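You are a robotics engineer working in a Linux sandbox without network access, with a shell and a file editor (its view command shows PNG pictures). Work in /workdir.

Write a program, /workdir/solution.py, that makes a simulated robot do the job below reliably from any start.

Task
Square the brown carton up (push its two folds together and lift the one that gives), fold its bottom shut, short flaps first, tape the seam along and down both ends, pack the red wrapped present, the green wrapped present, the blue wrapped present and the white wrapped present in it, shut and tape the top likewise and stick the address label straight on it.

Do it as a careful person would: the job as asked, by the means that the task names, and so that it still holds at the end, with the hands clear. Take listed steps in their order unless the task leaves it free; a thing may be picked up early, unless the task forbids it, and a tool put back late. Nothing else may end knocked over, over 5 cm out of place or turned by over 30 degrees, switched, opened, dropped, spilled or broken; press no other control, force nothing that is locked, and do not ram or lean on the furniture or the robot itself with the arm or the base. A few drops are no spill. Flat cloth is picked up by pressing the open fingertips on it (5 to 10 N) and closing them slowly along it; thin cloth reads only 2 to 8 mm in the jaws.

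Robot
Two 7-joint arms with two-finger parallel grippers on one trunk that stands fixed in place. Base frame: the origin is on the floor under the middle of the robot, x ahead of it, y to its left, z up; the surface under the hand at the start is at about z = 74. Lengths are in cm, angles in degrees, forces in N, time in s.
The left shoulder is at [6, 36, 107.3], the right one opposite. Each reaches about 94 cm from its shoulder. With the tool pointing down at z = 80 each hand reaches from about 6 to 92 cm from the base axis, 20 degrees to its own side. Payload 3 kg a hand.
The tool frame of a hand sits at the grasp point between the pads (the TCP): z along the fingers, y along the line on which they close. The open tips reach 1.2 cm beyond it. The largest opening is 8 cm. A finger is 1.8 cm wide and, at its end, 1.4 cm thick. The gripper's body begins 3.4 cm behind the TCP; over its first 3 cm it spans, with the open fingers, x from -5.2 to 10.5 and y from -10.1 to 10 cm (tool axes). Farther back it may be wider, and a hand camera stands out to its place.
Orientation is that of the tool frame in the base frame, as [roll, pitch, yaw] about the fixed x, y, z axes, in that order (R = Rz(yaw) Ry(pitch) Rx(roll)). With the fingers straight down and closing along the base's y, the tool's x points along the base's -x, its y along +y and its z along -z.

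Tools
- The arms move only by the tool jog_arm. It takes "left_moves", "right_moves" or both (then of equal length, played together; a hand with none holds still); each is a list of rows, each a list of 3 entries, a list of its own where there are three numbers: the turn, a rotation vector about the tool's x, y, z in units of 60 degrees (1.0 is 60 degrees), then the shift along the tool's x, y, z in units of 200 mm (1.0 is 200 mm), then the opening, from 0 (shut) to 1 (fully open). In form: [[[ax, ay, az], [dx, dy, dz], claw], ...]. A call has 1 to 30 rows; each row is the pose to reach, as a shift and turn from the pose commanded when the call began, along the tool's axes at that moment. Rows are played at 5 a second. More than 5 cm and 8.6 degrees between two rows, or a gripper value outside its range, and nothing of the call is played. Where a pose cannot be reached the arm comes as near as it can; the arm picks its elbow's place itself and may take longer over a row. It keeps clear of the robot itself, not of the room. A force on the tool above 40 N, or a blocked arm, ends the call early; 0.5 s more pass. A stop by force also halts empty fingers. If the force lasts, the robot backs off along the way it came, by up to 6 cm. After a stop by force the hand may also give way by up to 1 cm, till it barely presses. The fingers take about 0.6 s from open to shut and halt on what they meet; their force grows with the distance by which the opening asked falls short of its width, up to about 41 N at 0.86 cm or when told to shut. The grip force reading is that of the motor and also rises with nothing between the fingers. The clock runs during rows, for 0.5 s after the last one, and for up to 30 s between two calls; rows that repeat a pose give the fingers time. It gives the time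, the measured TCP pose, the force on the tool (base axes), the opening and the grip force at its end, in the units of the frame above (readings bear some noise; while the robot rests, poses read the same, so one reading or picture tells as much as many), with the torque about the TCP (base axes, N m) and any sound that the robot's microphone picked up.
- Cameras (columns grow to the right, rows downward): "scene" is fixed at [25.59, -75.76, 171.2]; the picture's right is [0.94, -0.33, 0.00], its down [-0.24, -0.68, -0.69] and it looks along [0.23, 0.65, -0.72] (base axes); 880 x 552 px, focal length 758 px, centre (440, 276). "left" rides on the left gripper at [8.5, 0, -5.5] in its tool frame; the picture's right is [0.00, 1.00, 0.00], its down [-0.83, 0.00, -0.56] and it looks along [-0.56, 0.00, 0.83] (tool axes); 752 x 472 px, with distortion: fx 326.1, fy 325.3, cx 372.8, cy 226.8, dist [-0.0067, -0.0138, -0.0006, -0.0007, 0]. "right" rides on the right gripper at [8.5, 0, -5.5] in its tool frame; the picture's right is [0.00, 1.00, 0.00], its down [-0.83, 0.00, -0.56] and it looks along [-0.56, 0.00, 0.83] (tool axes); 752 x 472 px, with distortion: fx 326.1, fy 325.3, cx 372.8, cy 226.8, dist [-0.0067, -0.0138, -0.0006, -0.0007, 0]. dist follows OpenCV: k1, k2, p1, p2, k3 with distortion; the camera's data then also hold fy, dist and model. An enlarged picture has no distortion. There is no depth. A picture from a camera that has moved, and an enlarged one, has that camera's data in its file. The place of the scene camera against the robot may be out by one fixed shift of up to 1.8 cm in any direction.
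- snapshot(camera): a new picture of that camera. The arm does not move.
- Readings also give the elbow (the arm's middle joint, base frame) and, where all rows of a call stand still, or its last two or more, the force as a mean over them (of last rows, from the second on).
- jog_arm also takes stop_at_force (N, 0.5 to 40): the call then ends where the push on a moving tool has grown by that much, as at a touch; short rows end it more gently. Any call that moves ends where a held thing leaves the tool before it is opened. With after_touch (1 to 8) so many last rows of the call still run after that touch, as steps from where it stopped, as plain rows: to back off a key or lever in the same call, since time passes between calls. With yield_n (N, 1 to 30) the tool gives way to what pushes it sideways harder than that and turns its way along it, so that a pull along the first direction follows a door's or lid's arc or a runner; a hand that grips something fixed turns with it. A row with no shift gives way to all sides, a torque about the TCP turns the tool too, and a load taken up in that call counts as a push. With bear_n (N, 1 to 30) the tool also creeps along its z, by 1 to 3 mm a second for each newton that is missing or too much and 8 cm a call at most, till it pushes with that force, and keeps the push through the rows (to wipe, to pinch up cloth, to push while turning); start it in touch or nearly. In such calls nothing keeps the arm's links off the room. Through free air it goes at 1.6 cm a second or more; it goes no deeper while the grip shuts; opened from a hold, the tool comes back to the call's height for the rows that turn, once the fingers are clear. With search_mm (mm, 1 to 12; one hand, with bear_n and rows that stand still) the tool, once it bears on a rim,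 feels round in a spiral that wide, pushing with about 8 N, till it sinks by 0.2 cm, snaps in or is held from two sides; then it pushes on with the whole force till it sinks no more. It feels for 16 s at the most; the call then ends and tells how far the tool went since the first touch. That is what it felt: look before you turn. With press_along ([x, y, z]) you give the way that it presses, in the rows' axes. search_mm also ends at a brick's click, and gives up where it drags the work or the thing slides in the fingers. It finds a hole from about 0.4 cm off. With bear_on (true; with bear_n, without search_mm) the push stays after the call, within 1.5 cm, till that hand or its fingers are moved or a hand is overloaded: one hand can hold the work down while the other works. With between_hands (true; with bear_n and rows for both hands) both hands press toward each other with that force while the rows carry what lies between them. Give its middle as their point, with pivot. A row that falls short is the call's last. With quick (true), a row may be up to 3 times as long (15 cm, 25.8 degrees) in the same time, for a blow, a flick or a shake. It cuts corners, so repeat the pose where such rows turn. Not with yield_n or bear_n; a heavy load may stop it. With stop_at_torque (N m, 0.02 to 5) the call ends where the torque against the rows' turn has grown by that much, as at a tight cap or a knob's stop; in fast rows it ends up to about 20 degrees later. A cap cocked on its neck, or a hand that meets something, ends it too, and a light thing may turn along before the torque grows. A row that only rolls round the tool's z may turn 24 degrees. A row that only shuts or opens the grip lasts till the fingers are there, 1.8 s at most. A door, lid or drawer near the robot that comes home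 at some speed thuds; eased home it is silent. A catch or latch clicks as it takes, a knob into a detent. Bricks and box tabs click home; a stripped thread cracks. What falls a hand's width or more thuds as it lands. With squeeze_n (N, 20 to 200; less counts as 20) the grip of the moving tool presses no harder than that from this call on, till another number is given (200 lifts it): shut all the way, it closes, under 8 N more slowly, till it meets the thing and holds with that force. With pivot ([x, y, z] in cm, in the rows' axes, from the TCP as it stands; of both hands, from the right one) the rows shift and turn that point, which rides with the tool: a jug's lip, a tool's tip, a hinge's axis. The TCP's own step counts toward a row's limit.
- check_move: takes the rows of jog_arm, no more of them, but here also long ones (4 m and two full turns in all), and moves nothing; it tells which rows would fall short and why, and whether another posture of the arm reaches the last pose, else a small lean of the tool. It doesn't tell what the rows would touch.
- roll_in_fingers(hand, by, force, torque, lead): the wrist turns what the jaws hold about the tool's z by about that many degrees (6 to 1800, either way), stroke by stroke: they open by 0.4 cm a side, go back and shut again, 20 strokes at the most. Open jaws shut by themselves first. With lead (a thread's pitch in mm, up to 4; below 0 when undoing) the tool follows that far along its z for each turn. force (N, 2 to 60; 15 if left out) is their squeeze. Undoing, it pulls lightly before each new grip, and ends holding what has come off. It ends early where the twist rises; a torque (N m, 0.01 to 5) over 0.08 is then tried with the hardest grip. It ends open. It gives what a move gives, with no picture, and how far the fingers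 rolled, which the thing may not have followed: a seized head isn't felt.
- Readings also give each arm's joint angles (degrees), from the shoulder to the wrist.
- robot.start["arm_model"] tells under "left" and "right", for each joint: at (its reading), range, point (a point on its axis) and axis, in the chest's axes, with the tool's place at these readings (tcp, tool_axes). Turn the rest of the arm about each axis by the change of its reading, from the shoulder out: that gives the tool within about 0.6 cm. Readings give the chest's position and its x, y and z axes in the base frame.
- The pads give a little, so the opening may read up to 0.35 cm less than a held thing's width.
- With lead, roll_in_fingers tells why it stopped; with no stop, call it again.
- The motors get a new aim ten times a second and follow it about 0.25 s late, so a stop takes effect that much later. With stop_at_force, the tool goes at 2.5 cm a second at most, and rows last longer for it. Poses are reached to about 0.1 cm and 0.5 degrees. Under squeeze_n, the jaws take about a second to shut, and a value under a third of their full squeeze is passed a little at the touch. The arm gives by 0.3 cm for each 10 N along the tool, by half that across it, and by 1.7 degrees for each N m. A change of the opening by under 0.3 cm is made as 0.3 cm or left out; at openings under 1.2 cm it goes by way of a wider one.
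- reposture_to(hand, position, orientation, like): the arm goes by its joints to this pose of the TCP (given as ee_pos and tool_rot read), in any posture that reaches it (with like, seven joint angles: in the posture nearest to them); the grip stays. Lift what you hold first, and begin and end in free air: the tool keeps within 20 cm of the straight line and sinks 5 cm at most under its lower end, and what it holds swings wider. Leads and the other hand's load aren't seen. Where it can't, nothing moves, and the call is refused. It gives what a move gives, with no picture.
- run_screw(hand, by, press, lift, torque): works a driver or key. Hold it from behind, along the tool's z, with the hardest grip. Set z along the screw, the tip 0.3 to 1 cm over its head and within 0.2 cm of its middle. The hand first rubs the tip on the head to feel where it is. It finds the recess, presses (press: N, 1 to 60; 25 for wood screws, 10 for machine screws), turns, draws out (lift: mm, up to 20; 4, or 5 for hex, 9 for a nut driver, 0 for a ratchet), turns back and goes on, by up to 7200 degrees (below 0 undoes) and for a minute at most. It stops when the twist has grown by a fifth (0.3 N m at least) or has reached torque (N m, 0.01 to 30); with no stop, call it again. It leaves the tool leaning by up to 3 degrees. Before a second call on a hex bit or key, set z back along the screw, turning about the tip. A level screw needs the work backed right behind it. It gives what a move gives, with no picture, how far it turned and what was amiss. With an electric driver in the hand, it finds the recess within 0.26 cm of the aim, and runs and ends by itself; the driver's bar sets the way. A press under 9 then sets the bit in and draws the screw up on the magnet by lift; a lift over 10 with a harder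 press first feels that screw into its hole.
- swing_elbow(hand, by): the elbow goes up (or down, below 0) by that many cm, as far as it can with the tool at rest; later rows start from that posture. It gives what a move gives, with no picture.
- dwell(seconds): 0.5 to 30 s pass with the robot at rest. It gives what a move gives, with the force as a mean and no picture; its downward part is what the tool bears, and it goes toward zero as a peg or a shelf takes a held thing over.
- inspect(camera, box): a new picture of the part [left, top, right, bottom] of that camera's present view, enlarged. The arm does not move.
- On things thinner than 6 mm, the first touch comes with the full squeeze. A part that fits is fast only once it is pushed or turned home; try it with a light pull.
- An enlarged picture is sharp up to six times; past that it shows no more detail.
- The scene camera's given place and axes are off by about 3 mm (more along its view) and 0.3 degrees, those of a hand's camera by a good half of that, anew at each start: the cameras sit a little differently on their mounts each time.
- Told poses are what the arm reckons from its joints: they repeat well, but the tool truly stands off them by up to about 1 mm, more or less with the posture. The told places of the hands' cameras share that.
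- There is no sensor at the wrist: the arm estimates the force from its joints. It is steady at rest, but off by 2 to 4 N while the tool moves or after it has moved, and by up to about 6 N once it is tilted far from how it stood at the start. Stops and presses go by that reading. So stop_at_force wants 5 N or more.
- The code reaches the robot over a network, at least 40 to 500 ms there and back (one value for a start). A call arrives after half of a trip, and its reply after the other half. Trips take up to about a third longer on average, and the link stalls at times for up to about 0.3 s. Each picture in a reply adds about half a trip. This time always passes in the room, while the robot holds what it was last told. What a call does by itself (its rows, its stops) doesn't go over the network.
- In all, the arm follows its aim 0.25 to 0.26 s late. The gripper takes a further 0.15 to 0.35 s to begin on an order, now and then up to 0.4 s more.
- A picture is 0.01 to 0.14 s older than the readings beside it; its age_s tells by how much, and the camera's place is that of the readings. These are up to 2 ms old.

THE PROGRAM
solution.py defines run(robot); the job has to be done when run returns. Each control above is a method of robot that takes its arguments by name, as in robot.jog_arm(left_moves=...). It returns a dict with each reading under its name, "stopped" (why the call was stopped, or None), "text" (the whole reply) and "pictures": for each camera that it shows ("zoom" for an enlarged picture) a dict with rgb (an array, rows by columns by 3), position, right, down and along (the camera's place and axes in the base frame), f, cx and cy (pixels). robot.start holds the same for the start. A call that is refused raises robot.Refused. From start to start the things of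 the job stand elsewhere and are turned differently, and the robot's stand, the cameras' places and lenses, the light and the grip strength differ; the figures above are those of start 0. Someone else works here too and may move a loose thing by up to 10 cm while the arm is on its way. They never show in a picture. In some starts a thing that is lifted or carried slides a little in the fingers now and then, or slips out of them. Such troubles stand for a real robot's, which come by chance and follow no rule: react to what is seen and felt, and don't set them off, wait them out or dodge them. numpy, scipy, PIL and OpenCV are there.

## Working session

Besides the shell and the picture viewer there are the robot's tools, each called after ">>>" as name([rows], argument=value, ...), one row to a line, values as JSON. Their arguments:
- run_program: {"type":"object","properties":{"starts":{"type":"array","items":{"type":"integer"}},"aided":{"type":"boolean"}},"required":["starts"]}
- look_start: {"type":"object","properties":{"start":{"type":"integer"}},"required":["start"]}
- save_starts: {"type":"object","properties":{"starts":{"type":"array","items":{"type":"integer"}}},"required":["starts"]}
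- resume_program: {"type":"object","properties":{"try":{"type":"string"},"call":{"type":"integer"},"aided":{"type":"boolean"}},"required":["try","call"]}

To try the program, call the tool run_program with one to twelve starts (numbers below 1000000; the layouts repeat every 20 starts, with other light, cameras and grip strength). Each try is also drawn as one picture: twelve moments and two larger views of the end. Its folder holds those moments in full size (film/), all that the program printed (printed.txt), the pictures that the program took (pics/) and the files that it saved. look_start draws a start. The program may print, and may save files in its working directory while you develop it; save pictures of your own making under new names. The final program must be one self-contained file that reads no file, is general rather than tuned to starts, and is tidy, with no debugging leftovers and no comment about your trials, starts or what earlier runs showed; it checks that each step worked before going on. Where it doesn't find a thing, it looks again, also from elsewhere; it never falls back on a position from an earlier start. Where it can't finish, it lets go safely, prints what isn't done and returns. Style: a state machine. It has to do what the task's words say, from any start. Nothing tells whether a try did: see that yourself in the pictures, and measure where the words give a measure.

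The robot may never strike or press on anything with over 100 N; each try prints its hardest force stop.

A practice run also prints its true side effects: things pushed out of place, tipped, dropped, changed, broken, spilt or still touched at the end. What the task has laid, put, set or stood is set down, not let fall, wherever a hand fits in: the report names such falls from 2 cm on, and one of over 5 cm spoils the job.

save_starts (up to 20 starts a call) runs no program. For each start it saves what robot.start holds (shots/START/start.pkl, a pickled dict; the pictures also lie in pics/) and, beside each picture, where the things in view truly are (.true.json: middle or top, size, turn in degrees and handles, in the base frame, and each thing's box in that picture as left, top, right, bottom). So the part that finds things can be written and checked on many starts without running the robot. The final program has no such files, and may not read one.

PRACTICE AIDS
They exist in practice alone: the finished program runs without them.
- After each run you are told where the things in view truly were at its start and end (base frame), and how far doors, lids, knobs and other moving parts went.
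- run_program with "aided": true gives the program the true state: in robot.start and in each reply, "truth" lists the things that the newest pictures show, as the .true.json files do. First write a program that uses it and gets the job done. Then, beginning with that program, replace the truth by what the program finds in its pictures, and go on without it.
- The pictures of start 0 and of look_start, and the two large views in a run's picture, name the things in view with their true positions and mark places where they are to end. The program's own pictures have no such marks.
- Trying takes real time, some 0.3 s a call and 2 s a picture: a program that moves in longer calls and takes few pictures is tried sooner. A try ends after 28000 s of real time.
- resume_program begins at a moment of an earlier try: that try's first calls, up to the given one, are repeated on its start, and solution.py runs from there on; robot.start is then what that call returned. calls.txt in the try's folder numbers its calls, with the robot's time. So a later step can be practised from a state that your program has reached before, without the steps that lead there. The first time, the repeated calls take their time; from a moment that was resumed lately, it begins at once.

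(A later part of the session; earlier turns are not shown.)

```bash
cd /workdir; sed -n 278,605p src/p8_job.py
```

```text
        arms.move(right=frame @ on_long_edge(-1, right), step=0.3)
        if right < 35:
            arms.move(right=edge(-1, right, 40))
            arms.move(left=frame @ press_short_flaps(x, 11, 8), step=2)
            arms.grip(LEFT, 0)
        left -= 3
        arms.move(left=frame @ [on_long_edge(1, left, 4), on_long_edge(1, left, 0.6)], step=1.5)
        arms.move(left=frame @ on_long_edge(1, left), step=0.3)
        arms.move(right=edge(-1, max(right, 40), 66))
        expect(not arms.move(left=edge(1, left, 66), stop_at_force=18), 'the left long flap did not follow')
        arms.move_both(frame, on_long_edge, sweep(66, 90, step=4))
        arms.call('dwell', seconds=10 if self.end == 'top' else 2)
        arms.move_both(frame, on_long_edge, [(angle, 0.3, 55) for angle in (80, 70, 60, 50, 40)] + [(35, 3, 45)],
                       step=1)
        self.measure(Carton(frame, 2, (47, 47), (85, 85)))
        expect(min(self.carton.long.values()) > 26, 'the long flaps did not fold')
        return self.next_state()

    def hold_flaps_shut(self):
        arms, frame = self.arms, self.carton.frame
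        first = np.clip(min(self.carton.long.values()) - 12, 15, 35)
        arms.travel(self.clear_height(), left=frame @ on_long_flaps(first, 5),
                    right=frame @ Pose([2, -20, 20], down(90), 8))
        arms.turn_right_shoulder()
        arms.move(left=frame @ on_long_flaps(first, 1.5), step=2)
        arms.move(left=frame @ [*map(on_long_flaps, sweep(first, 90)), on_long_flaps(90, -0.4)])
        shut = best_carton([arms.look(RIGHT, self.clutter())], [Carton(frame, 2, (90, 90), (90, 90))])
        expect(shut and min(shut.long.values()) > 75, 'the long flaps are not shut')
        self.carton = shut
        self.done.add(f'fold the {self.end}')
        return self.take_gun

    def grip_gun(self, grip, squeeze):
        arms, grip = self.arms, grip.jaws(6)
        arms.move(right=grip @ Pose(-5.5 * Z, opening=6), step=2.5)
        expect(not arms.move(right=grip @ Pose(-0.5 * Z, opening=6), step=0.5, stop_at_force=10),
               'the hand met the tape gun too early')
        arms.move(right=grip, step=0.3)
        expect(1.8 < arms.grip(RIGHT, 0, squeeze_n=squeeze) < 2.6, 'the tape gun was missed')

    def lift_gun(self):
        arms, scene = self.arms, self.scene
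        expect(scene.gun, 'the tape gun is lost')
        for _ in range(3):
            arms.travel(self.clear_height() + 2, right=scene.gun @ Pose([-5, -1.8, 16], down(0), 8))
            believed, scene.gun = scene.gun, find_gun([arms.look(RIGHT)])
            expect(scene.gun, 'the tape gun is not where it was')
            scene.gun_home = scene.gun_home if self.gun_grip else scene.gun
            if scene.gun.gap(believed)[0] < 2:
                break
        gun, scene.gun, self.gun_grip = scene.gun, None, GUN_GRIP
        expect(not scene.crowding(cloud(hand_at(gun @ GUN_GRIP)), self.carton, 0.5), 'the tape gun is hemmed in')
        self.grip_gun(gun @ GUN_GRIP, 200)
        arms.move(right=[gun @ gun_raised(share) @ GUN_GRIP for share in np.linspace(0, 1, 11)])

    def take_gun(self):
        self.lift_gun()
        return self.tape

    def tidy_gun(self):
        """After a fall the gun may lie beside its place."""
        if self.scene.gun:
            shift, turn = self.scene.gun.gap(self.scene.gun_home)
            if shift > 3 or turn > 15:
                self.lift_gun()
                self.put_gun_back()
            self.done.add('put the tape gun back')
        return self.take_label

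    def see_fallen_gun(self):
        """The gun's pose, and the views that it was found in."""
        arms = self.arms
        for which in range(len(SURVEYS)):
            views = self.overview(which)
            for view in views:
                view.hide(self.clutter())
            red = find_red(views)
            if red is None:
                continue
            views = []
            for yaw in (70, 0, -70):
                arms.travel(self.clear_height(), left=overlook(1, vec(50, 25, 0), TABLE + 38),
                            right=within_reach(RIGHT, overlook(-1, red, TABLE + 38, yaw)))
                views.append(arms.look(RIGHT, self.clutter()))
            gun = find_fallen_gun(views)
            if gun:
                return gun, views
        raise Trouble('the tape gun was not found')

    def fetch_gun(self):
        """One step toward having the fallen gun lie at its place again, the right way up."""
        scene, home = self.scene, self.scene.gun_home
        gun, views = self.see_fallen_gun()
        lying = level(*gun.p[:2], gun.yaw, GUN_Z)
        upright, (shift, turn) = gun.R[2, 2] > 0.95 and gun.p[2] < GUN_Z + 2, lying.gap(home)
        if upright and shift < 12 and turn < 45 and scene.risk([lying @ GUN_GRIP.jaws(6)], self.carton) < 1:
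            scene.gun, self.setbacks['fetch_gun'] = lying, 0
            return self.look_again
        grips = [(lean, twist) for lean in range(-225, 46, 15) for twist in (0, 180)]
        grip = scene.safest(grips, lambda *grip: [gun @ on_gun_tail(*grip, back) for back in (0, 8)], self.carton)
        if grip and not (upright and turn < 35):
            self.lay_gun_back(gun, views, *grip)
        else:
            self.pull_gun(gun)
        raise Trouble('the tape gun had to be moved')

    def come_over(self, pose):
        """Take the right hand slowly to a pose in free air, turning its wrist the way that stays within its range."""
        arms, above = self.arms, self.clear_height() + 6
        halfway = down(20 + wrap(facing(pose) - 40) / 2)
        arms.move(right=[within_reach(RIGHT, Pose([*pose.p[:2], above], R, pose.opening)) for R in (halfway, pose.R)])
        expect(not arms.move(right=pose, step=0.5, stop_at_force=15), 'the hand met something above the tape gun')

    def pull_gun(self, gun):
        """Press on its roll and draw it along."""
        arms, way = self.arms, self.scene.pull_for(gun, self.carton)

        def poses(*option):
            return [on_gun_roll(gun, *option).moved(shift) for shift in (0 * Z, 8 * Z, way)]
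        leans = [(0, 0)] + [(lean, swing) for lean in (15, 30, 45) for swing in (0, 45, 90, 135, -45)]
        options = [(yaw, *lean) for lean in leans for yaw in (0, 30, -30, 60, -60, 90, -90)
                   if clearances(cloud(hand_at(on_gun_roll(gun, yaw, *lean))), [(gun, GUN_TIP)]) > 0.5]
        option = self.scene.safest(options, poses, self.carton)
        expect(option, 'the tape gun is out of reach')
        touch = poses(*option)[0]
        self.come_over(touch.up(3))
        expect(arms.move(right=touch.up(-2), step=0.2, stop_at_force=7), 'the tape gun was missed')
        pressing = {'bear_n': 15, 'press_along': (-Z @ touch.R).tolist()}
        arms.move(right=[arms.aim[RIGHT]] * 4 + [arms.aim[RIGHT].moved(way)], step=0.7, **pressing)

    def lay_gun_back(self, gun, views, lean, twist):
        """Lift it by its handle's end, swing it to hang hub forward, and lay it down at its place."""
        arms, home, grip = self.arms, self.scene.gun_home, gun @ on_gun_tail(lean, twist)
        self.come_over(gun @ on_gun_tail(lean, twist, 8))
        gun = find_fallen_gun(views + [arms.look(RIGHT, self.clutter())], gun) or gun
        self.grip_gun(gun @ on_gun_tail(lean, twist), 20)
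        goal = level(max(home.p[0], 55), home.p[1], -15 if twist else home.yaw, GUN_Z)
        way = [gun.p + share * (goal.p - gun.p) for share in np.linspace(0, 1, 5)]
        over_carton = min(np.hypot(*(point - self.carton.frame.p)[:2]) for point in way) < 24
        height = (self.carton.frame.p[2] if over_carton else TABLE) + 32
        hung = [within_reach(RIGHT, Pose([*point[:2], height], down(yaw), 0))
                for point, yaw in zip(way, np.linspace(40 + wrap(facing(grip) - 40), goal.yaw + twist, 5))]
        arms.move(right=hung[0], step=1.5)
        arms.move(right=hung[1:], step=2.5)
        arms.move(right=[goal @ Pose([-3, -1.77, 29], lay_by_tail(0, lean, twist).R, 0) for lean in (0, 32, -32)],
                  step=2.5, turn=6)
        arms.move(right=[goal @ lay_by_tail(slope, np.interp(slope, (45, 90), (-32, 0)), twist)
                         for slope in (0, *sweep(0, 80))], step=2.5)
        arms.move(right=goal @ lay_by_tail(90, 0, twist), step=0.5, stop_at_force=10)
        arms.grip(RIGHT, 6)
        above = self.clear_height() + 6
        arms.travel(above, right=within_reach(RIGHT, Pose([*goal.p[:2], above], down(twist / 2), 8)))

    def gun_at(self, x, rise, tilt, y=0, twist=0):
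        """The right hand's pose for a station of the gun, twisted against the handle by so many degrees."""
        grip = Pose(self.gun_grip.p, rot(Z, twist) @ self.gun_grip.R, 0)
        return self.carton.frame @ gun_on_lid(x, rise, tilt, y) @ grip

    def roll_on_wall(self, end, tilt, first, last):
        """The jaws give under the gun's leverage, so with the roller on the wall a twist of the hand sets its push.

        The roll rips audibly for each 2 cm or so of tape that sticks; the count is returned."""
        arms, x = self.arms, end * (HALF_LENGTH + SKIN + 0.9)
        twist = np.interp(arms.squeeze[RIGHT], (20, 34), (11, 3)) + 2 * (end < 0)
        arms.sounds.clear()
        for extra in (0, 4):
            arms.move(right=[self.gun_at(x, first, tilt), self.gun_at(x, first, tilt, twist=-end * (twist + extra)),
                             self.gun_at(x, last, tilt, twist=-end * (twist + extra + 2))], step=0.45, turn=2)
            arms.move(right=self.gun_at(x, last, tilt), turn=3)
            if arms.sounds.count('rip') >= 2:
                break
        expect('rip' in arms.sounds, 'the tape did not stick to the wall')
        return arms.sounds.count('rip')

    def roll_onto_lid(self, opening):
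        """The handle slides in the jaws, so the lid is felt for; pried jaws tell of a roller caught behind the edge."""
        arms = self.arms
        arms.move(right=[self.gun_at(12.6, 0.4, 0), self.gun_at(12.4, 2.6, 0)], step=0.6)
        for rise in np.arange(2.6, 5.5, 0.7):
            caught = arms.move(right=self.gun_at(10, rise, 0), step=0.5, stop_at_force=12)
            if not caught and arms.pose[RIGHT].opening < opening + 0.08:
                break
        expect(arms.move(right=self.gun_at(10, -0.3, 0), step=0.25, stop_at_force=8), 'the roller missed the lid')
        slide = (arms.aim[RIGHT].p - self.gun_at(10, 1.15, 0).p)[2]
        self.gun_grip = self.gun_grip.moved(-slide * X)

    def roll_on_lid(self, stations, weight):
        """Keep the roller's push at about 9 N."""
        for x, tilt in stations:
            self.arms.move(right=self.gun_at(x, 0.8, tilt), step=0.7)
            excess = np.clip(self.arms.force[RIGHT][2] - weight - 9, -9, 30)
            self.gun_grip = self.gun_grip.moved(-excess / 30 * X)

    def carry_gun(self, *frames):
        """Low over the table, from where it is through these frames."""
        frames = [self.arms.aim[RIGHT] @ self.gun_grip.inv(), *frames]
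        way = [frame for pair in zip(frames, frames[1:]) for frame in gun_way(*pair)[1:]]
        self.arms.move(right=[frame @ self.gun_grip for frame in way], step=2.5)

    def tape(self):
        try:
            self.run_tape()
        except Trouble as trouble:
            if not isinstance(trouble, Slip):
                self.put_gun_back()
            raise
        self.put_gun_back()
        return self.check_taped

    def run_tape(self):
        """Up the far wall, along the seam and down the near wall; tilting the gun back then cuts the tape."""
        arms, frame, gun = self.arms, self.carton.frame, self.gun_at
        self.carry_gun((arms.aim[RIGHT] @ GUN_GRIP.inv()).up(2.5), frame @ gun_on_lid(14, -6, 0, GUN_BESIDE_WALL))
        arms.move(right=[gun(14, -6, 0), gun(13.2, -6, 0)], step=2)
        weight, opening = arms.force[RIGHT][2], arms.pose[RIGHT].opening
        rips = self.roll_on_wall(1, 0, -6, -0.5)
        self.roll_onto_lid(opening)
        arms.move(left=frame @ on_long_flaps(90, -0.4))
        self.roll_on_lid(((10, 0), (8, 0), (4, 0)), weight)
        expect(arms.pose[RIGHT].opening < opening + 0.3, 'the roller is caught')
        arms.move(left=[frame @ on_long_flaps(90, 1.5), frame @ on_long_flaps(90, 3).moved(6 * Y)], step=1)
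        arms.move(left=[frame @ on_long_flaps(90, 7).moved(14 * Y), frame @ hold_beside_tape(10).moved(8 * Y)])
        self.roll_on_lid(((1, 5), (-2, 10), (-6, 20), (-9, 28)), weight)
        arms.move(left=frame @ [hold_beside_tape(6), hold_beside_tape(1)], step=2.5)
        arms.move(left=frame @ hold_beside_tape(-0.7), step=0.3)
        with arms.carrying():
            arms.move(right=[gun(-10.6, 0.8, 32), gun(-11.5, 1.8, 40), gun(-13.2, 1.2, 55), gun(-13.2, -1.8, 66)],
                      step=0.7)
        self.rips = min(rips, self.roll_on_wall(-1, 66, -2, -5.8))
        for tilt in range(46, 20, -4):
            arms.move(right=gun(-12.2, -5.8, tilt), turn=3)
            if 'snap' in arms.sounds or np.linalg.norm(arms.force[RIGHT] - weight * Z) > 8:
                break
        arms.move(right=[gun(-15, -5, tilt), gun(-15, -5, 20, -6), gun(-15, -4, 10, GUN_BESIDE_WALL)], step=1.5)

    def put_gun_back(self):
        """Sideways off the carton, then down on its nose and flat."""
        arms, frame, home = self.arms, self.carton.frame, self.scene.gun_home
        gun = arms.aim[RIGHT] @ self.gun_grip.inv()
        aside = vec(0, min(GUN_BESIDE_WALL - 2 - (frame.inv() @ gun @ GUN_ROLLER)[1], 0), 1)
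        self.carry_gun(gun.moved(frame.R @ aside), home @ gun_raised(1).up(2.5))
        arms.move(right=[home @ gun_raised(share).up(0.3) @ self.gun_grip for share in np.linspace(1, 0, 11)], step=1.2,
                  left=arms.aim[LEFT].at_least(self.clear_height()))
        arms.move(right=home.up(-0.5) @ self.gun_grip, step=0.3, stop_at_force=9)
        arms.grip(RIGHT, 6)
        self.scene.gun = home

    def check_taped(self):
        self.measure(self.carton)
        rips, self.rips = self.rips, 0
        expect(min(self.carton.long.values()) > 75, 'the tape does not hold the flaps')
        expect(taped_share(self.views, self.carton.frame) > 0.9, 'the tape does not cover the seam')
        expect(rips > 1 or self.setbacks['check_taped'] > 1, 'the tape does not reach far down both ends')
        self.done.add(f'tape the {self.end}')
        return self.next_state()

    def turn_over(self):
        """Squeeze the long walls between both hands' fingertips and roll the carton end over end."""
        arms, axis = self.arms, self.carton.frame.at_height(0)

        def squeeze(*stations, **options):
            return arms.move_both(axis, squeeze_wall, stations, **options)
        arms.travel(self.clear_height(), **{hand: axis @ squeeze_wall(sign, FLIP_GRIP_Z + 14, 0, 4)
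                                            for hand, sign in SIGN.items()})
        squeeze((FLIP_GRIP_Z + 5, 0, 1.5), step=2.5)
        expect(not squeeze((FLIP_GRIP_Z, 0, 1.5), step=0.5, stop_at_force=10), 'a hand met something beside the carton')
        squeeze((FLIP_GRIP_Z, 0, -0.8), step=0.4)
        swing = np.clip(44 - left_wrist_bend(arms.aim[LEFT]), 0, 14)
        with arms.carrying():
            squeeze((FLIP_Z, 0, -0.8), step=1.5)
            squeeze(*((FLIP_Z, turn, -0.8, -swing * sin(turn)) for turn in sweep(0, 180, step=6)))
            squeeze((FLIP_END_Z + 1.5, 180, -0.8), step=1.2)
        squeeze((FLIP_END_Z - 0.1, 180, -0.8), step=0.3)
        squeeze((FLIP_END_Z, 180, 1.5), step=0.5)
        squeeze((FLIP_END_Z + 6, 180, 2), (FLIP_END_Z + 22, 180, 6), (FLIP_END_Z + 22, 90, 6))
        self.measure(Carton(axis.at_height(ON_BOTTOM), -2), self.carton)
        expect(self.end == 'top', 'the carton was not turned over')
        return self.next_state()

    def open_long_flaps(self):
        """Bend the long flaps far out, so that they stay clear of the hand's camera."""
        arms, frame = self.arms, self.carton.frame
        arms.travel(self.clear_height(), **{hand: frame @ at_long(sign, 2, 11, 15) for hand, sign in SIGN.items()})
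        arms.move_both(frame, at_long, [(2, 5.5, 15)], step=2)
        arms.move_both(frame, push_long_out, [0, *sweep(0, -125, step=6)])
        arms.move_both(frame, push_long_out, [-100, -75, -50], step=1.5)
        self.overbend = 18
        self.measure(Carton(frame, self.carton.shear, (-64, -64)))
        expect(max(self.carton.long.values()) < -45, 'the long flaps did not stay open')
        return self.next_state()

    def clearest(self, name, options):
        """Of these lists of left hand poses, the one with the most room that does not strain the arm."""
        others = copy(self.scene)
        others.presents = {key: present for key, present in self.scene.presents.items() if key != name}

        def cost(poses):
            points = cloud([solid for pose in poses for solid in hand_at(pose)])
            blocked = sum(poses[0].gap(pose)[0] < 1 and poses[0].gap(pose)[1] < 30 for pose in self.blocked)
            return others.crowding(points, self.carton, 1) + arm_strain(poses[0]) + blocked
        return min(options, key=lambda poses: cost(poses) + (poses[0].opening > 7) / 10)

    def next_stack(self):
        return int(len(self.stacks[1]) < len(self.stacks[0]))

    def stowage(self, stack):
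        return STOWAGE[bool(self.stacks[stack])][stack]

    def stowed(self, stack, height):
        """The left hand's pose with a present of this height on that stack."""
        lean, _, across = self.stowage(stack)
        z = FLOOR + height + (sum(self.stacks[stack]) - 0.2 if self.stacks[stack] else 0)
        return self.carton.frame.at_height(TABLE) @ Pose([0, across, z], leaning(-90, lean), 0)

    def grasp_for(self, name):
        (frame, size), (lean, offset, _) = self.scene.presents[name], self.stowage(self.next_stack())
        grasps = []
        for turn in range(0, 360, 90):
            length, width = abs(rot(Z, turn) @ size)[:2]
            along = np.clip(offset, 1.2 - length / 2, length / 2 - 1.2)
            grasp = Pose([-along, 0, size[2] - 0.6], leaning(0, lean), min(width + 1.6, 8))
            grasps.append([frame @ level(0, 0, turn, 0) @ grasp])
        return self.clearest(name, grasps)[0]

    def see_presents(self, views, wanted):
        """Bring the presents' places up to date; how far the wanted one was from where it was believed."""
        presents, before = self.scene.presents, self.scene.presents[wanted]
        presents[wanted] = None
```

```bash
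cd /workdir; cat src/p7_arms.py; sed -n '/^#338/,/^#390/p' runs/085_start341/log.txt | cut -c1-260 | head -60
```

```text
# ---------------------------------------------------------------- the robot

class Trouble(Exception):
    """A step did not work."""


class Slip(Trouble):
    """What a hand carried has left it."""


class Arms:
    """Moves the hands through poses in the base frame and keeps their readings."""

    def __init__(self, robot):
        self.robot, self.sounds, self.table_colour, self.wall = robot, [], {}, np.inf
        self.read(robot.start)
        self.aim, self.trail, self.stopped = dict(self.pose), [], set()

    def read(self, reply):
        self.sounds += str(reply.get('heard') or '').replace(',', ' ').split()
        if 'left_ee_pos' in reply:
            self.pose = {hand: Pose(reply[f'{hand}_ee_pos'],
                                    Rotation.from_euler('xyz', reply[f'{hand}_tool_rot'], degrees=True).as_matrix(),
                                    reply[f'{hand}_opening']) for hand in HANDS}
            self.force = {hand: np.array(reply[f'{hand}_force']) for hand in HANDS}
            self.squeeze = {hand: reply[f'{hand}_grasp_force'] for hand in HANDS}
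            self.joints = {hand: np.array(reply[f'{hand}_joint angles']) for hand in HANDS}
            self.elbow = np.array(reply['left_elbow'])

    def call(self, tool_name, **arguments):
        try:
            reply = getattr(self.robot, tool_name)(**arguments)
        except self.robot.Refused as refusal:
            raise Trouble(f'{tool_name} was refused: {refusal}')
        self.read(reply)
        return reply

    def rows(self, paths, step, turn):
        """The hands' paths in step with each other, cut into rows of at most step cm and turn degrees."""
        rows = [dict(self.aim)]
        for index in range(max(map(len, paths.values()))):
            start = rows[-1]
            goal = {**start, **{hand: path[min(index, len(path) - 1)] for hand, path in paths.items()}}
            count = int(np.ceil(max(max(np.divide(start[hand].gap(goal[hand]), (step, turn))) for hand in paths)
                                - 1e-6)) or 1
            rows += [{hand: start[hand].toward(goal[hand], share) for hand in HANDS}
                     for share in np.arange(1, count + 1) / count]
        return rows[1:]

    def move(self, left=None, right=None, step=3.5, turn=8, **options):
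        """Go through these poses; True if stop_at_force ended the move at a touch."""
        paths = {hand: path if isinstance(path, list) else [path]
                 for hand, path in zip(HANDS, (left, right)) if path is not None}
        rows = self.rows(paths, step, turn)
        for part in np.array_split(rows, -(-len(rows) // 30)):
            moves = {f'{hand}_moves': [self.jog_row(hand, row[hand]) for row in part] for hand in paths}
            reply = self.call('jog_arm', **moves, **options)
            problem = reply['stopped'] or next((key for key in reply if 'out of reach' in key), None)
            passed = [self.aim, *part]
            if not problem:
                self.trail += passed[:-1]
                self.aim = dict(part[-1])
                continue
            nearest = np.argmin([sum(row[hand].gap(self.pose[hand])[0] for hand in paths) for row in passed])
            self.trail += passed[:nearest]
            self.stopped.update(HANDS)
            self.aim = {hand: self.pose[hand].jaws(passed[nearest][hand].opening) for hand in HANDS}
            if 'as much as was asked' in problem:
                return True
            raise (Slip if 'left the tool' in problem else Trouble)(problem.split(';')[0])
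        return False

    def jog_row(self, hand, pose):
        change = self.aim[hand].inv() @ pose
        return [(rotvec(change.R) / 60).tolist(), (change.p / 20).tolist(), float(np.clip(pose.opening / 8, 0, 1))]

    def move_both(self, frame, pose_of, stations, **options):
        """Mirrored moves: pose_of(sign, *station) in the frame, for each station in turn."""
        return self.move(**{hand: [frame @ pose_of(sign, *np.atleast_1d(station)) for station in stations]
                            for hand, sign in SIGN.items()}, **options)

    def travel(self, above, **goals):
        """Up to this height, across, and down to the goals in free air, where an aim lost in a stop is set right.

        The nearer the left elbow is to the wall, the shorter the stretches after which it may be lifted off it."""
        rows = self.rows({hand: [self.aim[hand].at_least(above), goal.at_least(above), goal]
                          for hand, goal in goals.items()}, 3.5, 8)
        while rows:
            room = self.wall - self.elbow[1] if LEFT in goals else np.inf
            if room < 15:
                self.call('swing_elbow', hand=LEFT, by=8)
            count = int(np.clip((room - 12) / 1.6, 2, 30))
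            self.move(**{hand: [row[hand] for row in rows[:count]] for hand in goals})
            del rows[:count]
        for hand in self.stopped & set(goals):
            self.aim[hand] = self.pose[hand].jaws(goals[hand].opening)
        self.stopped -= set(goals)

    @contextmanager
    def carrying(self):
        """Should a move fail in here, what the hands still hold is taken back the way it came."""
        self.trail = []
        try:
            yield
        except Trouble as trouble:
            if self.trail and not isinstance(trouble, Slip):
                self.move(**{hand: [row[hand] for row in self.trail[::-1]] for hand in HANDS}, stop_at_force=25)
            raise

    def withdraw(self, hand, height):
        """Open the fingers if they hold something, feel back along them and rise to this height."""
        aim, width = self.aim[hand], self.pose[hand].opening
        if aim.p[2] < height - 1:
            if aim.opening < width - 0.1:
                self.grip(hand, width + 1.5)
            self.move(**{hand: self.aim[hand].moved(-6 * aim.R[:, 2])}, stop_at_force=15)
            self.move(**{hand: self.aim[hand].at_least(height)}, step=1.5)

    def grip(self, hand, opening, **options):
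        """The opening that the fingers come to."""
        self.move(**{hand: self.aim[hand].jaws(opening)}, **options)
        return self.pose[hand].opening

    def reposture(self, hand, like):
        aim = self.aim[hand]
        self.call('reposture_to', hand=hand, position=aim.p.tolist(), like=[float(angle) for angle in like],
                  orientation=Rotation.from_matrix(aim.R).as_euler('xyz', degrees=True).tolist())

    def unwind(self):
        """With the fingers down in free air: bring arms that have wound themselves up back to elbow up."""
        for hand, sign in SIGN.items():
            third = 10 + 10 * sign
            if abs(self.joints[hand][2] - third) > 25 or abs(self.joints[hand][4]) > 60:
                self.reposture(hand, (0, 10, third, 115, 0, 55, sign * facing(self.aim[hand]) + 20))

    def turn_right_shoulder(self):
        """In free air: turn the shoulder's housing away from where the tape gun's handle will pass."""
        for _ in range(3):
            excess = self.joints[RIGHT][2] + 26
            if excess > 10:
                self.reposture(RIGHT, self.joints[RIGHT] + excess * vec(1, 0, -1, 0, 0, 0, 0))

    def look(self, hand, hidden=()):
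        other = LEFT if hand == RIGHT else RIGHT
        picture = self.call('snapshot', camera=hand)['pictures'][hand]
        view = View(picture, hand_at(self.pose[hand])[:3] + hand_at(self.pose[other]) + list(hidden))
        if hand not in self.table_colour:
            self.table_colour[hand] = view.table_colour()
        view.balance(self.table_colour[hand])
        return view
#338 t756  carry_gun:1715 run_tape:1730 roller[10.38,-33.04,-5.76]FK[0,-1,-2]M[-0.12,-0.23,0.25] | r[58.5,-36.2,94.1] F[1,-1,-2] o0.0 g14 q[1,50,-22,78,46,130,-17] stopped in row 14 (right hand): the held thing left the tool; the commanded pose is now the meas
== #338 ['carry_gun:1715', 'run_tape:1730'] stopped in row 14 (right hand): the held thing left the tool; the commanded pose is now the measured one
== TROUBLE #338 tape stopped in row 14 (right hand): the held thing left the tool
#339 t760  let_go:2091 | l[37.6,-13.7,91.6] F[-1,-3,-1] o4.77 g0 q[35,21,27,117,-34,49,112]
#340 t762  let_go:2091 | l[37.6,-13.7,95.7] F[1,1,0] o4.77 g0 q[34,17,28,116,-30,53,109]
#341 t764  let_go:2093 | l[37.6,0.0,95.7] F[0,-2,1] o4.77 g0 q[27,-3,25,141,-21,41,96]
#342 t767  let_go:2091 roller[12.04,-38.63,-4.47]FK[1,1,-2]M[-0.14,-0.03,0.35] | r[62.6,-40.3,95.4] F[0,1,-2] o0.0 g14 q[-8,61,-19,56,49,138,-10]
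#343 t768  let_go:2091 roller[12.09,-38.63,-3.78]FK[1,0,-2]M[0.02,-0.02,0.23] | r[62.6,-40.3,96.0] F[1,0,-2] o0.0 g15 q[-8,60,-19,56,49,138,-10]
== >look_again #343 t768 
== >fetch_gun #343 t768 
#344 t771  overview:1318 see_fallen_gun:1591 | l[48.9,10.6,109.7] F[-1,-1,0] o6.96 g0 q[19,-1,8,114,8,81,35] | r[54.7,-30.8,111.0] F[1,0,0] o5.38 g0 q[24,8,-26,102,19,101,-3]
#345 t773  overview:1318 see_fallen_gun:1591 | l[54.4,16.1,116.6] F[-1,0,-2] o7.95 g0 q[14,14,5,85,9,111,20] | r[50.8,-25.9,118.6] F[0,1,0] o7.98 g0 q[31,-9,-18,109,0,94,14]
#346 snapshot left overview:1321 see_fallen_gun:1591
#347 snapshot right overview:1321 see_fallen_gun:1591
#348 t777  see_fallen_gun:1599 fetch_gun:1610 | l[50.3,24.6,114.7] F[0,0,-1] o7.95 g0 q[11,-6,3,112,0,93,-14] | r[39.0,-14.4,115.8] F[-1,1,0] o7.98 g0 q[43,-24,-10,129,-1,84,6]
#349 t779  see_fallen_gun:1599 fetch_gun:1610 | l[47.0,31.6,113.2] F[0,-1,-1] o7.95 g0 q[10,-21,-2,130,-4,78,-40] | r[29.4,-5.0,113.7] F[0,1,0] o7.98 g0 q[54,-28,-2,137,1,75,0]
#350 t780  see_fallen_gun:1599 fetch_gun:1610 | l[44.6,36.7,112.0] F[-1,-1,-1] o7.95 g0 q[10,-31,-10,142,-6,69,-62] | r[22.2,1.9,112.1] F[1,0,-1] o7.98 g0 q[61,-26,5,138,2,68,-6]
#351 t782  see_fallen_gun:1599 fetch_gun:1610 | l[44.6,36.8,112.2] F[-1,0,-2] o7.95 g0 q[10,-31,-10,141,-6,70,-62] | r[22.2,2.0,112.1] F[1,0,0] o7.98 g0 q[61,-26,5,138,2,68,-5]
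#352 snapshot right see_fallen_gun:1601 fetch_gun:1610
#353 t784  see_fallen_gun:1599 fetch_gun:1610 | l[44.6,36.8,112.1] F[-1,0,0] o7.95 g0 q[10,-31,-10,141,-6,70,-62] | r[21.3,3.3,112.0] F[0,0,0] o7.98 g0 q[60,-24,8,136,3,68,4]
#354 t786  see_fallen_gun:1599 fetch_gun:1610 | l[44.6,36.8,112.2] F[0,0,0] o7.95 g0 q[10,-31,-10,141,-6,70,-62] | r[19.3,6.0,112.1] F[0,0,-1] o7.98 g0 q[59,-21,12,133,5,68,22]
#355 t787  see_fallen_gun:1599 fetch_gun:1610 | l[44.6,36.8,112.1] F[-1,1,-1] o7.95 g0 q[10,-31,-10,141,-6,70,-62] | r[17.4,8.7,112.1] F[0,0,1] o7.98 g0 q[57,-18,17,129,6,68,40]
#356 t788  see_fallen_gun:1599 fetch_gun:1610 | l[44.6,36.8,112.1] F[0,1,-1] o7.95 g0 q[10,-31,-10,141,-6,70,-62] | r[15.5,11.4,112.1] F[0,-1,1] o7.98 g0 q[56,-14,21,125,5,68,58]
#357 t789  see_fallen_gun:1599 fetch_gun:1610 | l[44.6,36.8,112.1] F[0,1,-1] o7.95 g0 q[10,-31,-10,141,-6,70,-62] | r[13.6,14.2,112.1] F[0,0,0] o7.98 g0 q[55,-10,25,121,4,68,78]
#358 t790  see_fallen_gun:1599 fetch_gun:1610 | l[44.6,36.8,112.1] F[-1,1,-1] o7.95 g0 q[10,-31,-10,141,-6,70,-62] | r[13.6,14.2,112.1] F[-1,0,0] o7.98 g0 q[55,-10,25,121,5,68,78]
#359 snapshot right see_fallen_gun:1601 fetch_gun:1610
#360 t792  see_fallen_gun:1599 fetch_gun:1610 | l[44.6,36.8,112.2] F[-1,0,0] o7.95 g0 q[10,-31,-10,141,-6,70,-62] | r[14.6,15.5,112.0] F[-1,1,0] o7.98 g0 q[54,-7,26,118,3,68,86]
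#361 t794  see_fallen_gun:1599 fetch_gun:1610 | l[44.6,36.8,112.2] F[0,0,0] o7.95 g0 q[10,-31,-10,141,-6,70,-62] | r[16.4,18.3,112.1] F[-1,0,-1] o7.98 g0 q[52,-1,26,112,1,69,102]
#362 t795  see_fallen_gun:1599 fetch_gun:1610 | l[44.6,36.8,112.1] F[0,-1,0] o7.95 g0 q[10,-31,-10,141,-6,70,-62] | r[18.3,21.0,112.0] F[0,0,0] o7.98 g0 q[52,5,26,106,-2,70,118]
#363 t799  see_fallen_gun:1599 fetch_gun:1610 | l[44.6,36.8,112.1] F[0,0,0] o7.95 g0 q[10,-31,-10,141,-6,70,-62] | r[20.3,23.7,112.0] F[0,-1,-1] o7.98 g0 q[142,38,-85,96,39,82,107]
#364 t800  see_fallen_gun:1599 fetch_gun:1610 | l[44.6,36.8,112.1] F[0,0,0] o7.95 g0 q[10,-31,-10,141,-6,70,-62] | r[20.3,23.8,112.0] F[0,0,-1] o7.98 g0 q[142,38,-85,96,39,82,107] right hand out of reach, approached as far as the arm can:row 1 (row 1: the arm 
== #364 ['see_fallen_gun:1599', 'fetch_gun:1610'] right hand out of reach, approached as far as the arm can:row 1 (row 1: the arm would meet the other arm; short by 1.6 cm and 7.0 degrees)
== TROUBLE #364 fetch_gun right hand out of reach, approached as far as the arm can
#365 t803  let_go:2093 | r[20.3,-0.0,112.2] F[0,0,0] o7.98 g0 q[164,75,-126,136,54,102,74]
== >look_again #365 t803 
== >fetch_gun #365 t803 
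#366 t805  overview:1318 see_fallen_gun:1591 | l[45.4,35.1,112.5] F[0,1,0] o7.95 g0 q[10,-28,-7,138,-5,72,-54] | r[22.8,-2.2,112.6] F[0,0,0] o7.98 g0 q[158,77,-127,136,54,105,63]
#367 t806  overview:1318 see_fallen_gun:1591 | l[47.0,31.6,113.3] F[0,0,0] o7.95 g0 q[10,-21,-2,130,-4,79,-40] | r[27.9,-6.4,113.7] F[-2,1,0] o7.98 g0 q[148,75,-129,135,52,108,44]
#368 t808  overview:1318 see_fallen_gun:1591 | l[49.5,26.4,114.5] F[0,1,-2] o7.95 g0 q[10,-10,2,116,-1,89,-20] | r[35.6,-13.0,115.3] F[0,1,0] o7.98 g0 q[138,61,-129,131,44,103,21]
#369 t809  overview:1318 see_fallen_gun:1591 | l[52.8,19.5,116.1] F[-1,0,-1] o7.95 g0 q[12,6,6,96,5,104,7] | r[45.8,-21.7,117.5] F[0,0,-1] o7.98 g0 q[123,38,-124,118,30,99,0]
#370 t811  overview:1318 see_fallen_gun:1591 | l[54.5,16.0,116.9] F[-2,0,-2] o7.95 g0 q[13,14,6,84,9,111,20] | r[50.8,-25.9,118.6] F[0,2,-1] o7.98 g0 q[114,25,-116,108,20,99,-6]
#371 t815 rep overview:1320 see_fallen_gun:1591 | r[50.8,-25.8,118.6] F[1,1,-2] o7.98 g0 q[16,-8,-4,109,2,94,12]
#372 snapshot left overview:1321 see_fallen_gun:1591
#373 snapshot right overview:1321 see_fallen_gun:1591
#374 t818  see_fallen_gun:1599 fetch_gun:1610 | l[50.4,24.7,114.8] F[0,-2,-1] o7.95 g0 q[10,-6,4,112,0,93,-14] | r[38.9,-14.2,115.8] F[1,1,-1] o7.98 g0 q[26,-24,5,129,4,84,1]
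#375 t821  see_fallen_gun:1599 fetch_gun:1610 | l[47.1,31.6,113.2] F[0,1,-2] o7.95 g0 q[9,-21,-2,130,-3,79,-41] | r[29.4,-4.9,113.6] F[-2,0,0] o7.98 g0 q[36,-29,13,136,8,76,-7]
#376 t823  see_fallen_gun:1599 fetch_gun:1610 | l[44.5,36.8,111.9] F[0,0,2] o7.95 g0 q[9,-31,-9,142,-5,69,-62] | r[22.2,2.1,112.0] F[-1,0,0] o7.98 g0 q[44,-27,20,137,10,69,-12]
#377 t824  see_fallen_gun:1599 fetch_gun:1610 | l[44.6,36.7,111.9] F[-1,0,2] o7.95 g0 q[9,-31,-9,142,-5,69,-62] | r[22.3,2.0,112.0] F[-1,0,-1] o7.98 g0 q[44,-27,20,137,10,69,-12]
#378 snapshot right see_fallen_gun:1601 fetch_gun:1610
#379 t826  see_fallen_gun:1599 fetch_gun:1610 | l[44.5,36.8,111.9] F[0,0,2] o7.95 g0 q[9,-31,-9,142,-5,70,-62] | r[21.3,3.4,112.0] F[0,-1,0] o7.98 g0 q[43,-26,23,136,10,69,-2]
#380 t828  see_fallen_gun:1599 fetch_gun:1610 | l[44.5,36.8,111.9] F[0,-1,1] o7.95 g0 q[9,-31,-9,142,-5,70,-62] | r[19.4,6.2,112.0] F[0,1,0] o7.98 g0 q[41,-23,28,133,12,68,16]
#381 t829  see_fallen_gun:1599 fetch_gun:1610 | l[44.5,36.8,111.9] F[0,0,0] o7.95 g0 q[9,-31,-9,142,-5,70,-62] | r[17.4,8.9,112.0] F[-1,0,1] o7.98 g0 q[38,-20,34,129,12,68,35]
#382 t830  see_fallen_gun:1599 fetch_gun:1610 | l[44.5,36.8,111.9] F[0,0,0] o7.95 g0 q[9,-31,-9,142,-5,70,-62] | r[15.6,11.6,112.0] F[0,0,0] o7.98 g0 q[36,-16,39,125,11,68,54]
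#383 t831  see_fallen_gun:1599 fetch_gun:1610 | l[44.5,36.8,111.9] F[0,0,0] o7.95 g0 q[9,-31,-9,142,-5,70,-62] | r[13.6,14.3,112.0] F[-1,-1,0] o7.98 g0 q[34,-12,45,121,9,68,74]
#384 t832  see_fallen_gun:1599 fetch_gun:1610 | l[44.5,36.8,111.9] F[0,0,0] o7.95 g0 q[9,-31,-9,142,-5,70,-62] | r[13.6,14.3,112.0] F[0,0,-1] o7.98 g0 q[34,-12,45,121,9,68,74]
#385 snapshot right see_fallen_gun:1601 fetch_gun:1610
#386 t834  see_fallen_gun:1599 fetch_gun:1610 | l[44.5,36.8,111.9] F[0,0,1] o7.95 g0 q[9,-31,-9,142,-5,70,-62] | r[14.6,15.7,112.0] F[0,-1,0] o7.98 g0 q[32,-9,46,118,7,68,83]
#387 t836  see_fallen_gun:1599 fetch_gun:1610 | l[44.5,36.8,111.9] F[0,-1,1] o7.95 g0 q[9,-31,-9,142,-5,70,-62] | r[16.5,18.4,112.0] F[-1,0,0] o7.98 g0 q[30,-1,48,112,0,69,102]
#388 t837  see_fallen_gun:1599 fetch_gun:1610 | l[44.5,36.8,111.9] F[0,-1,0] o7.95 g0 q[9,-31,-9,142,-5,70,-62] | r[18.5,21.2,112.0] F[-2,1,-1] o7.98 g0 q[48,6,31,105,-3,70,118]
#389 t841  see_fallen_gun:1599 fetch_gun:1610 | l[44.5,36.8,111.9] F[0,0,-2] o7.95 g0 q[9,-31,-9,142,-5,70,-62] | r[20.3,23.8,112.0] F[-1,0,0] o7.98 g0 q[140,30,-77,97,30,78,112]
```

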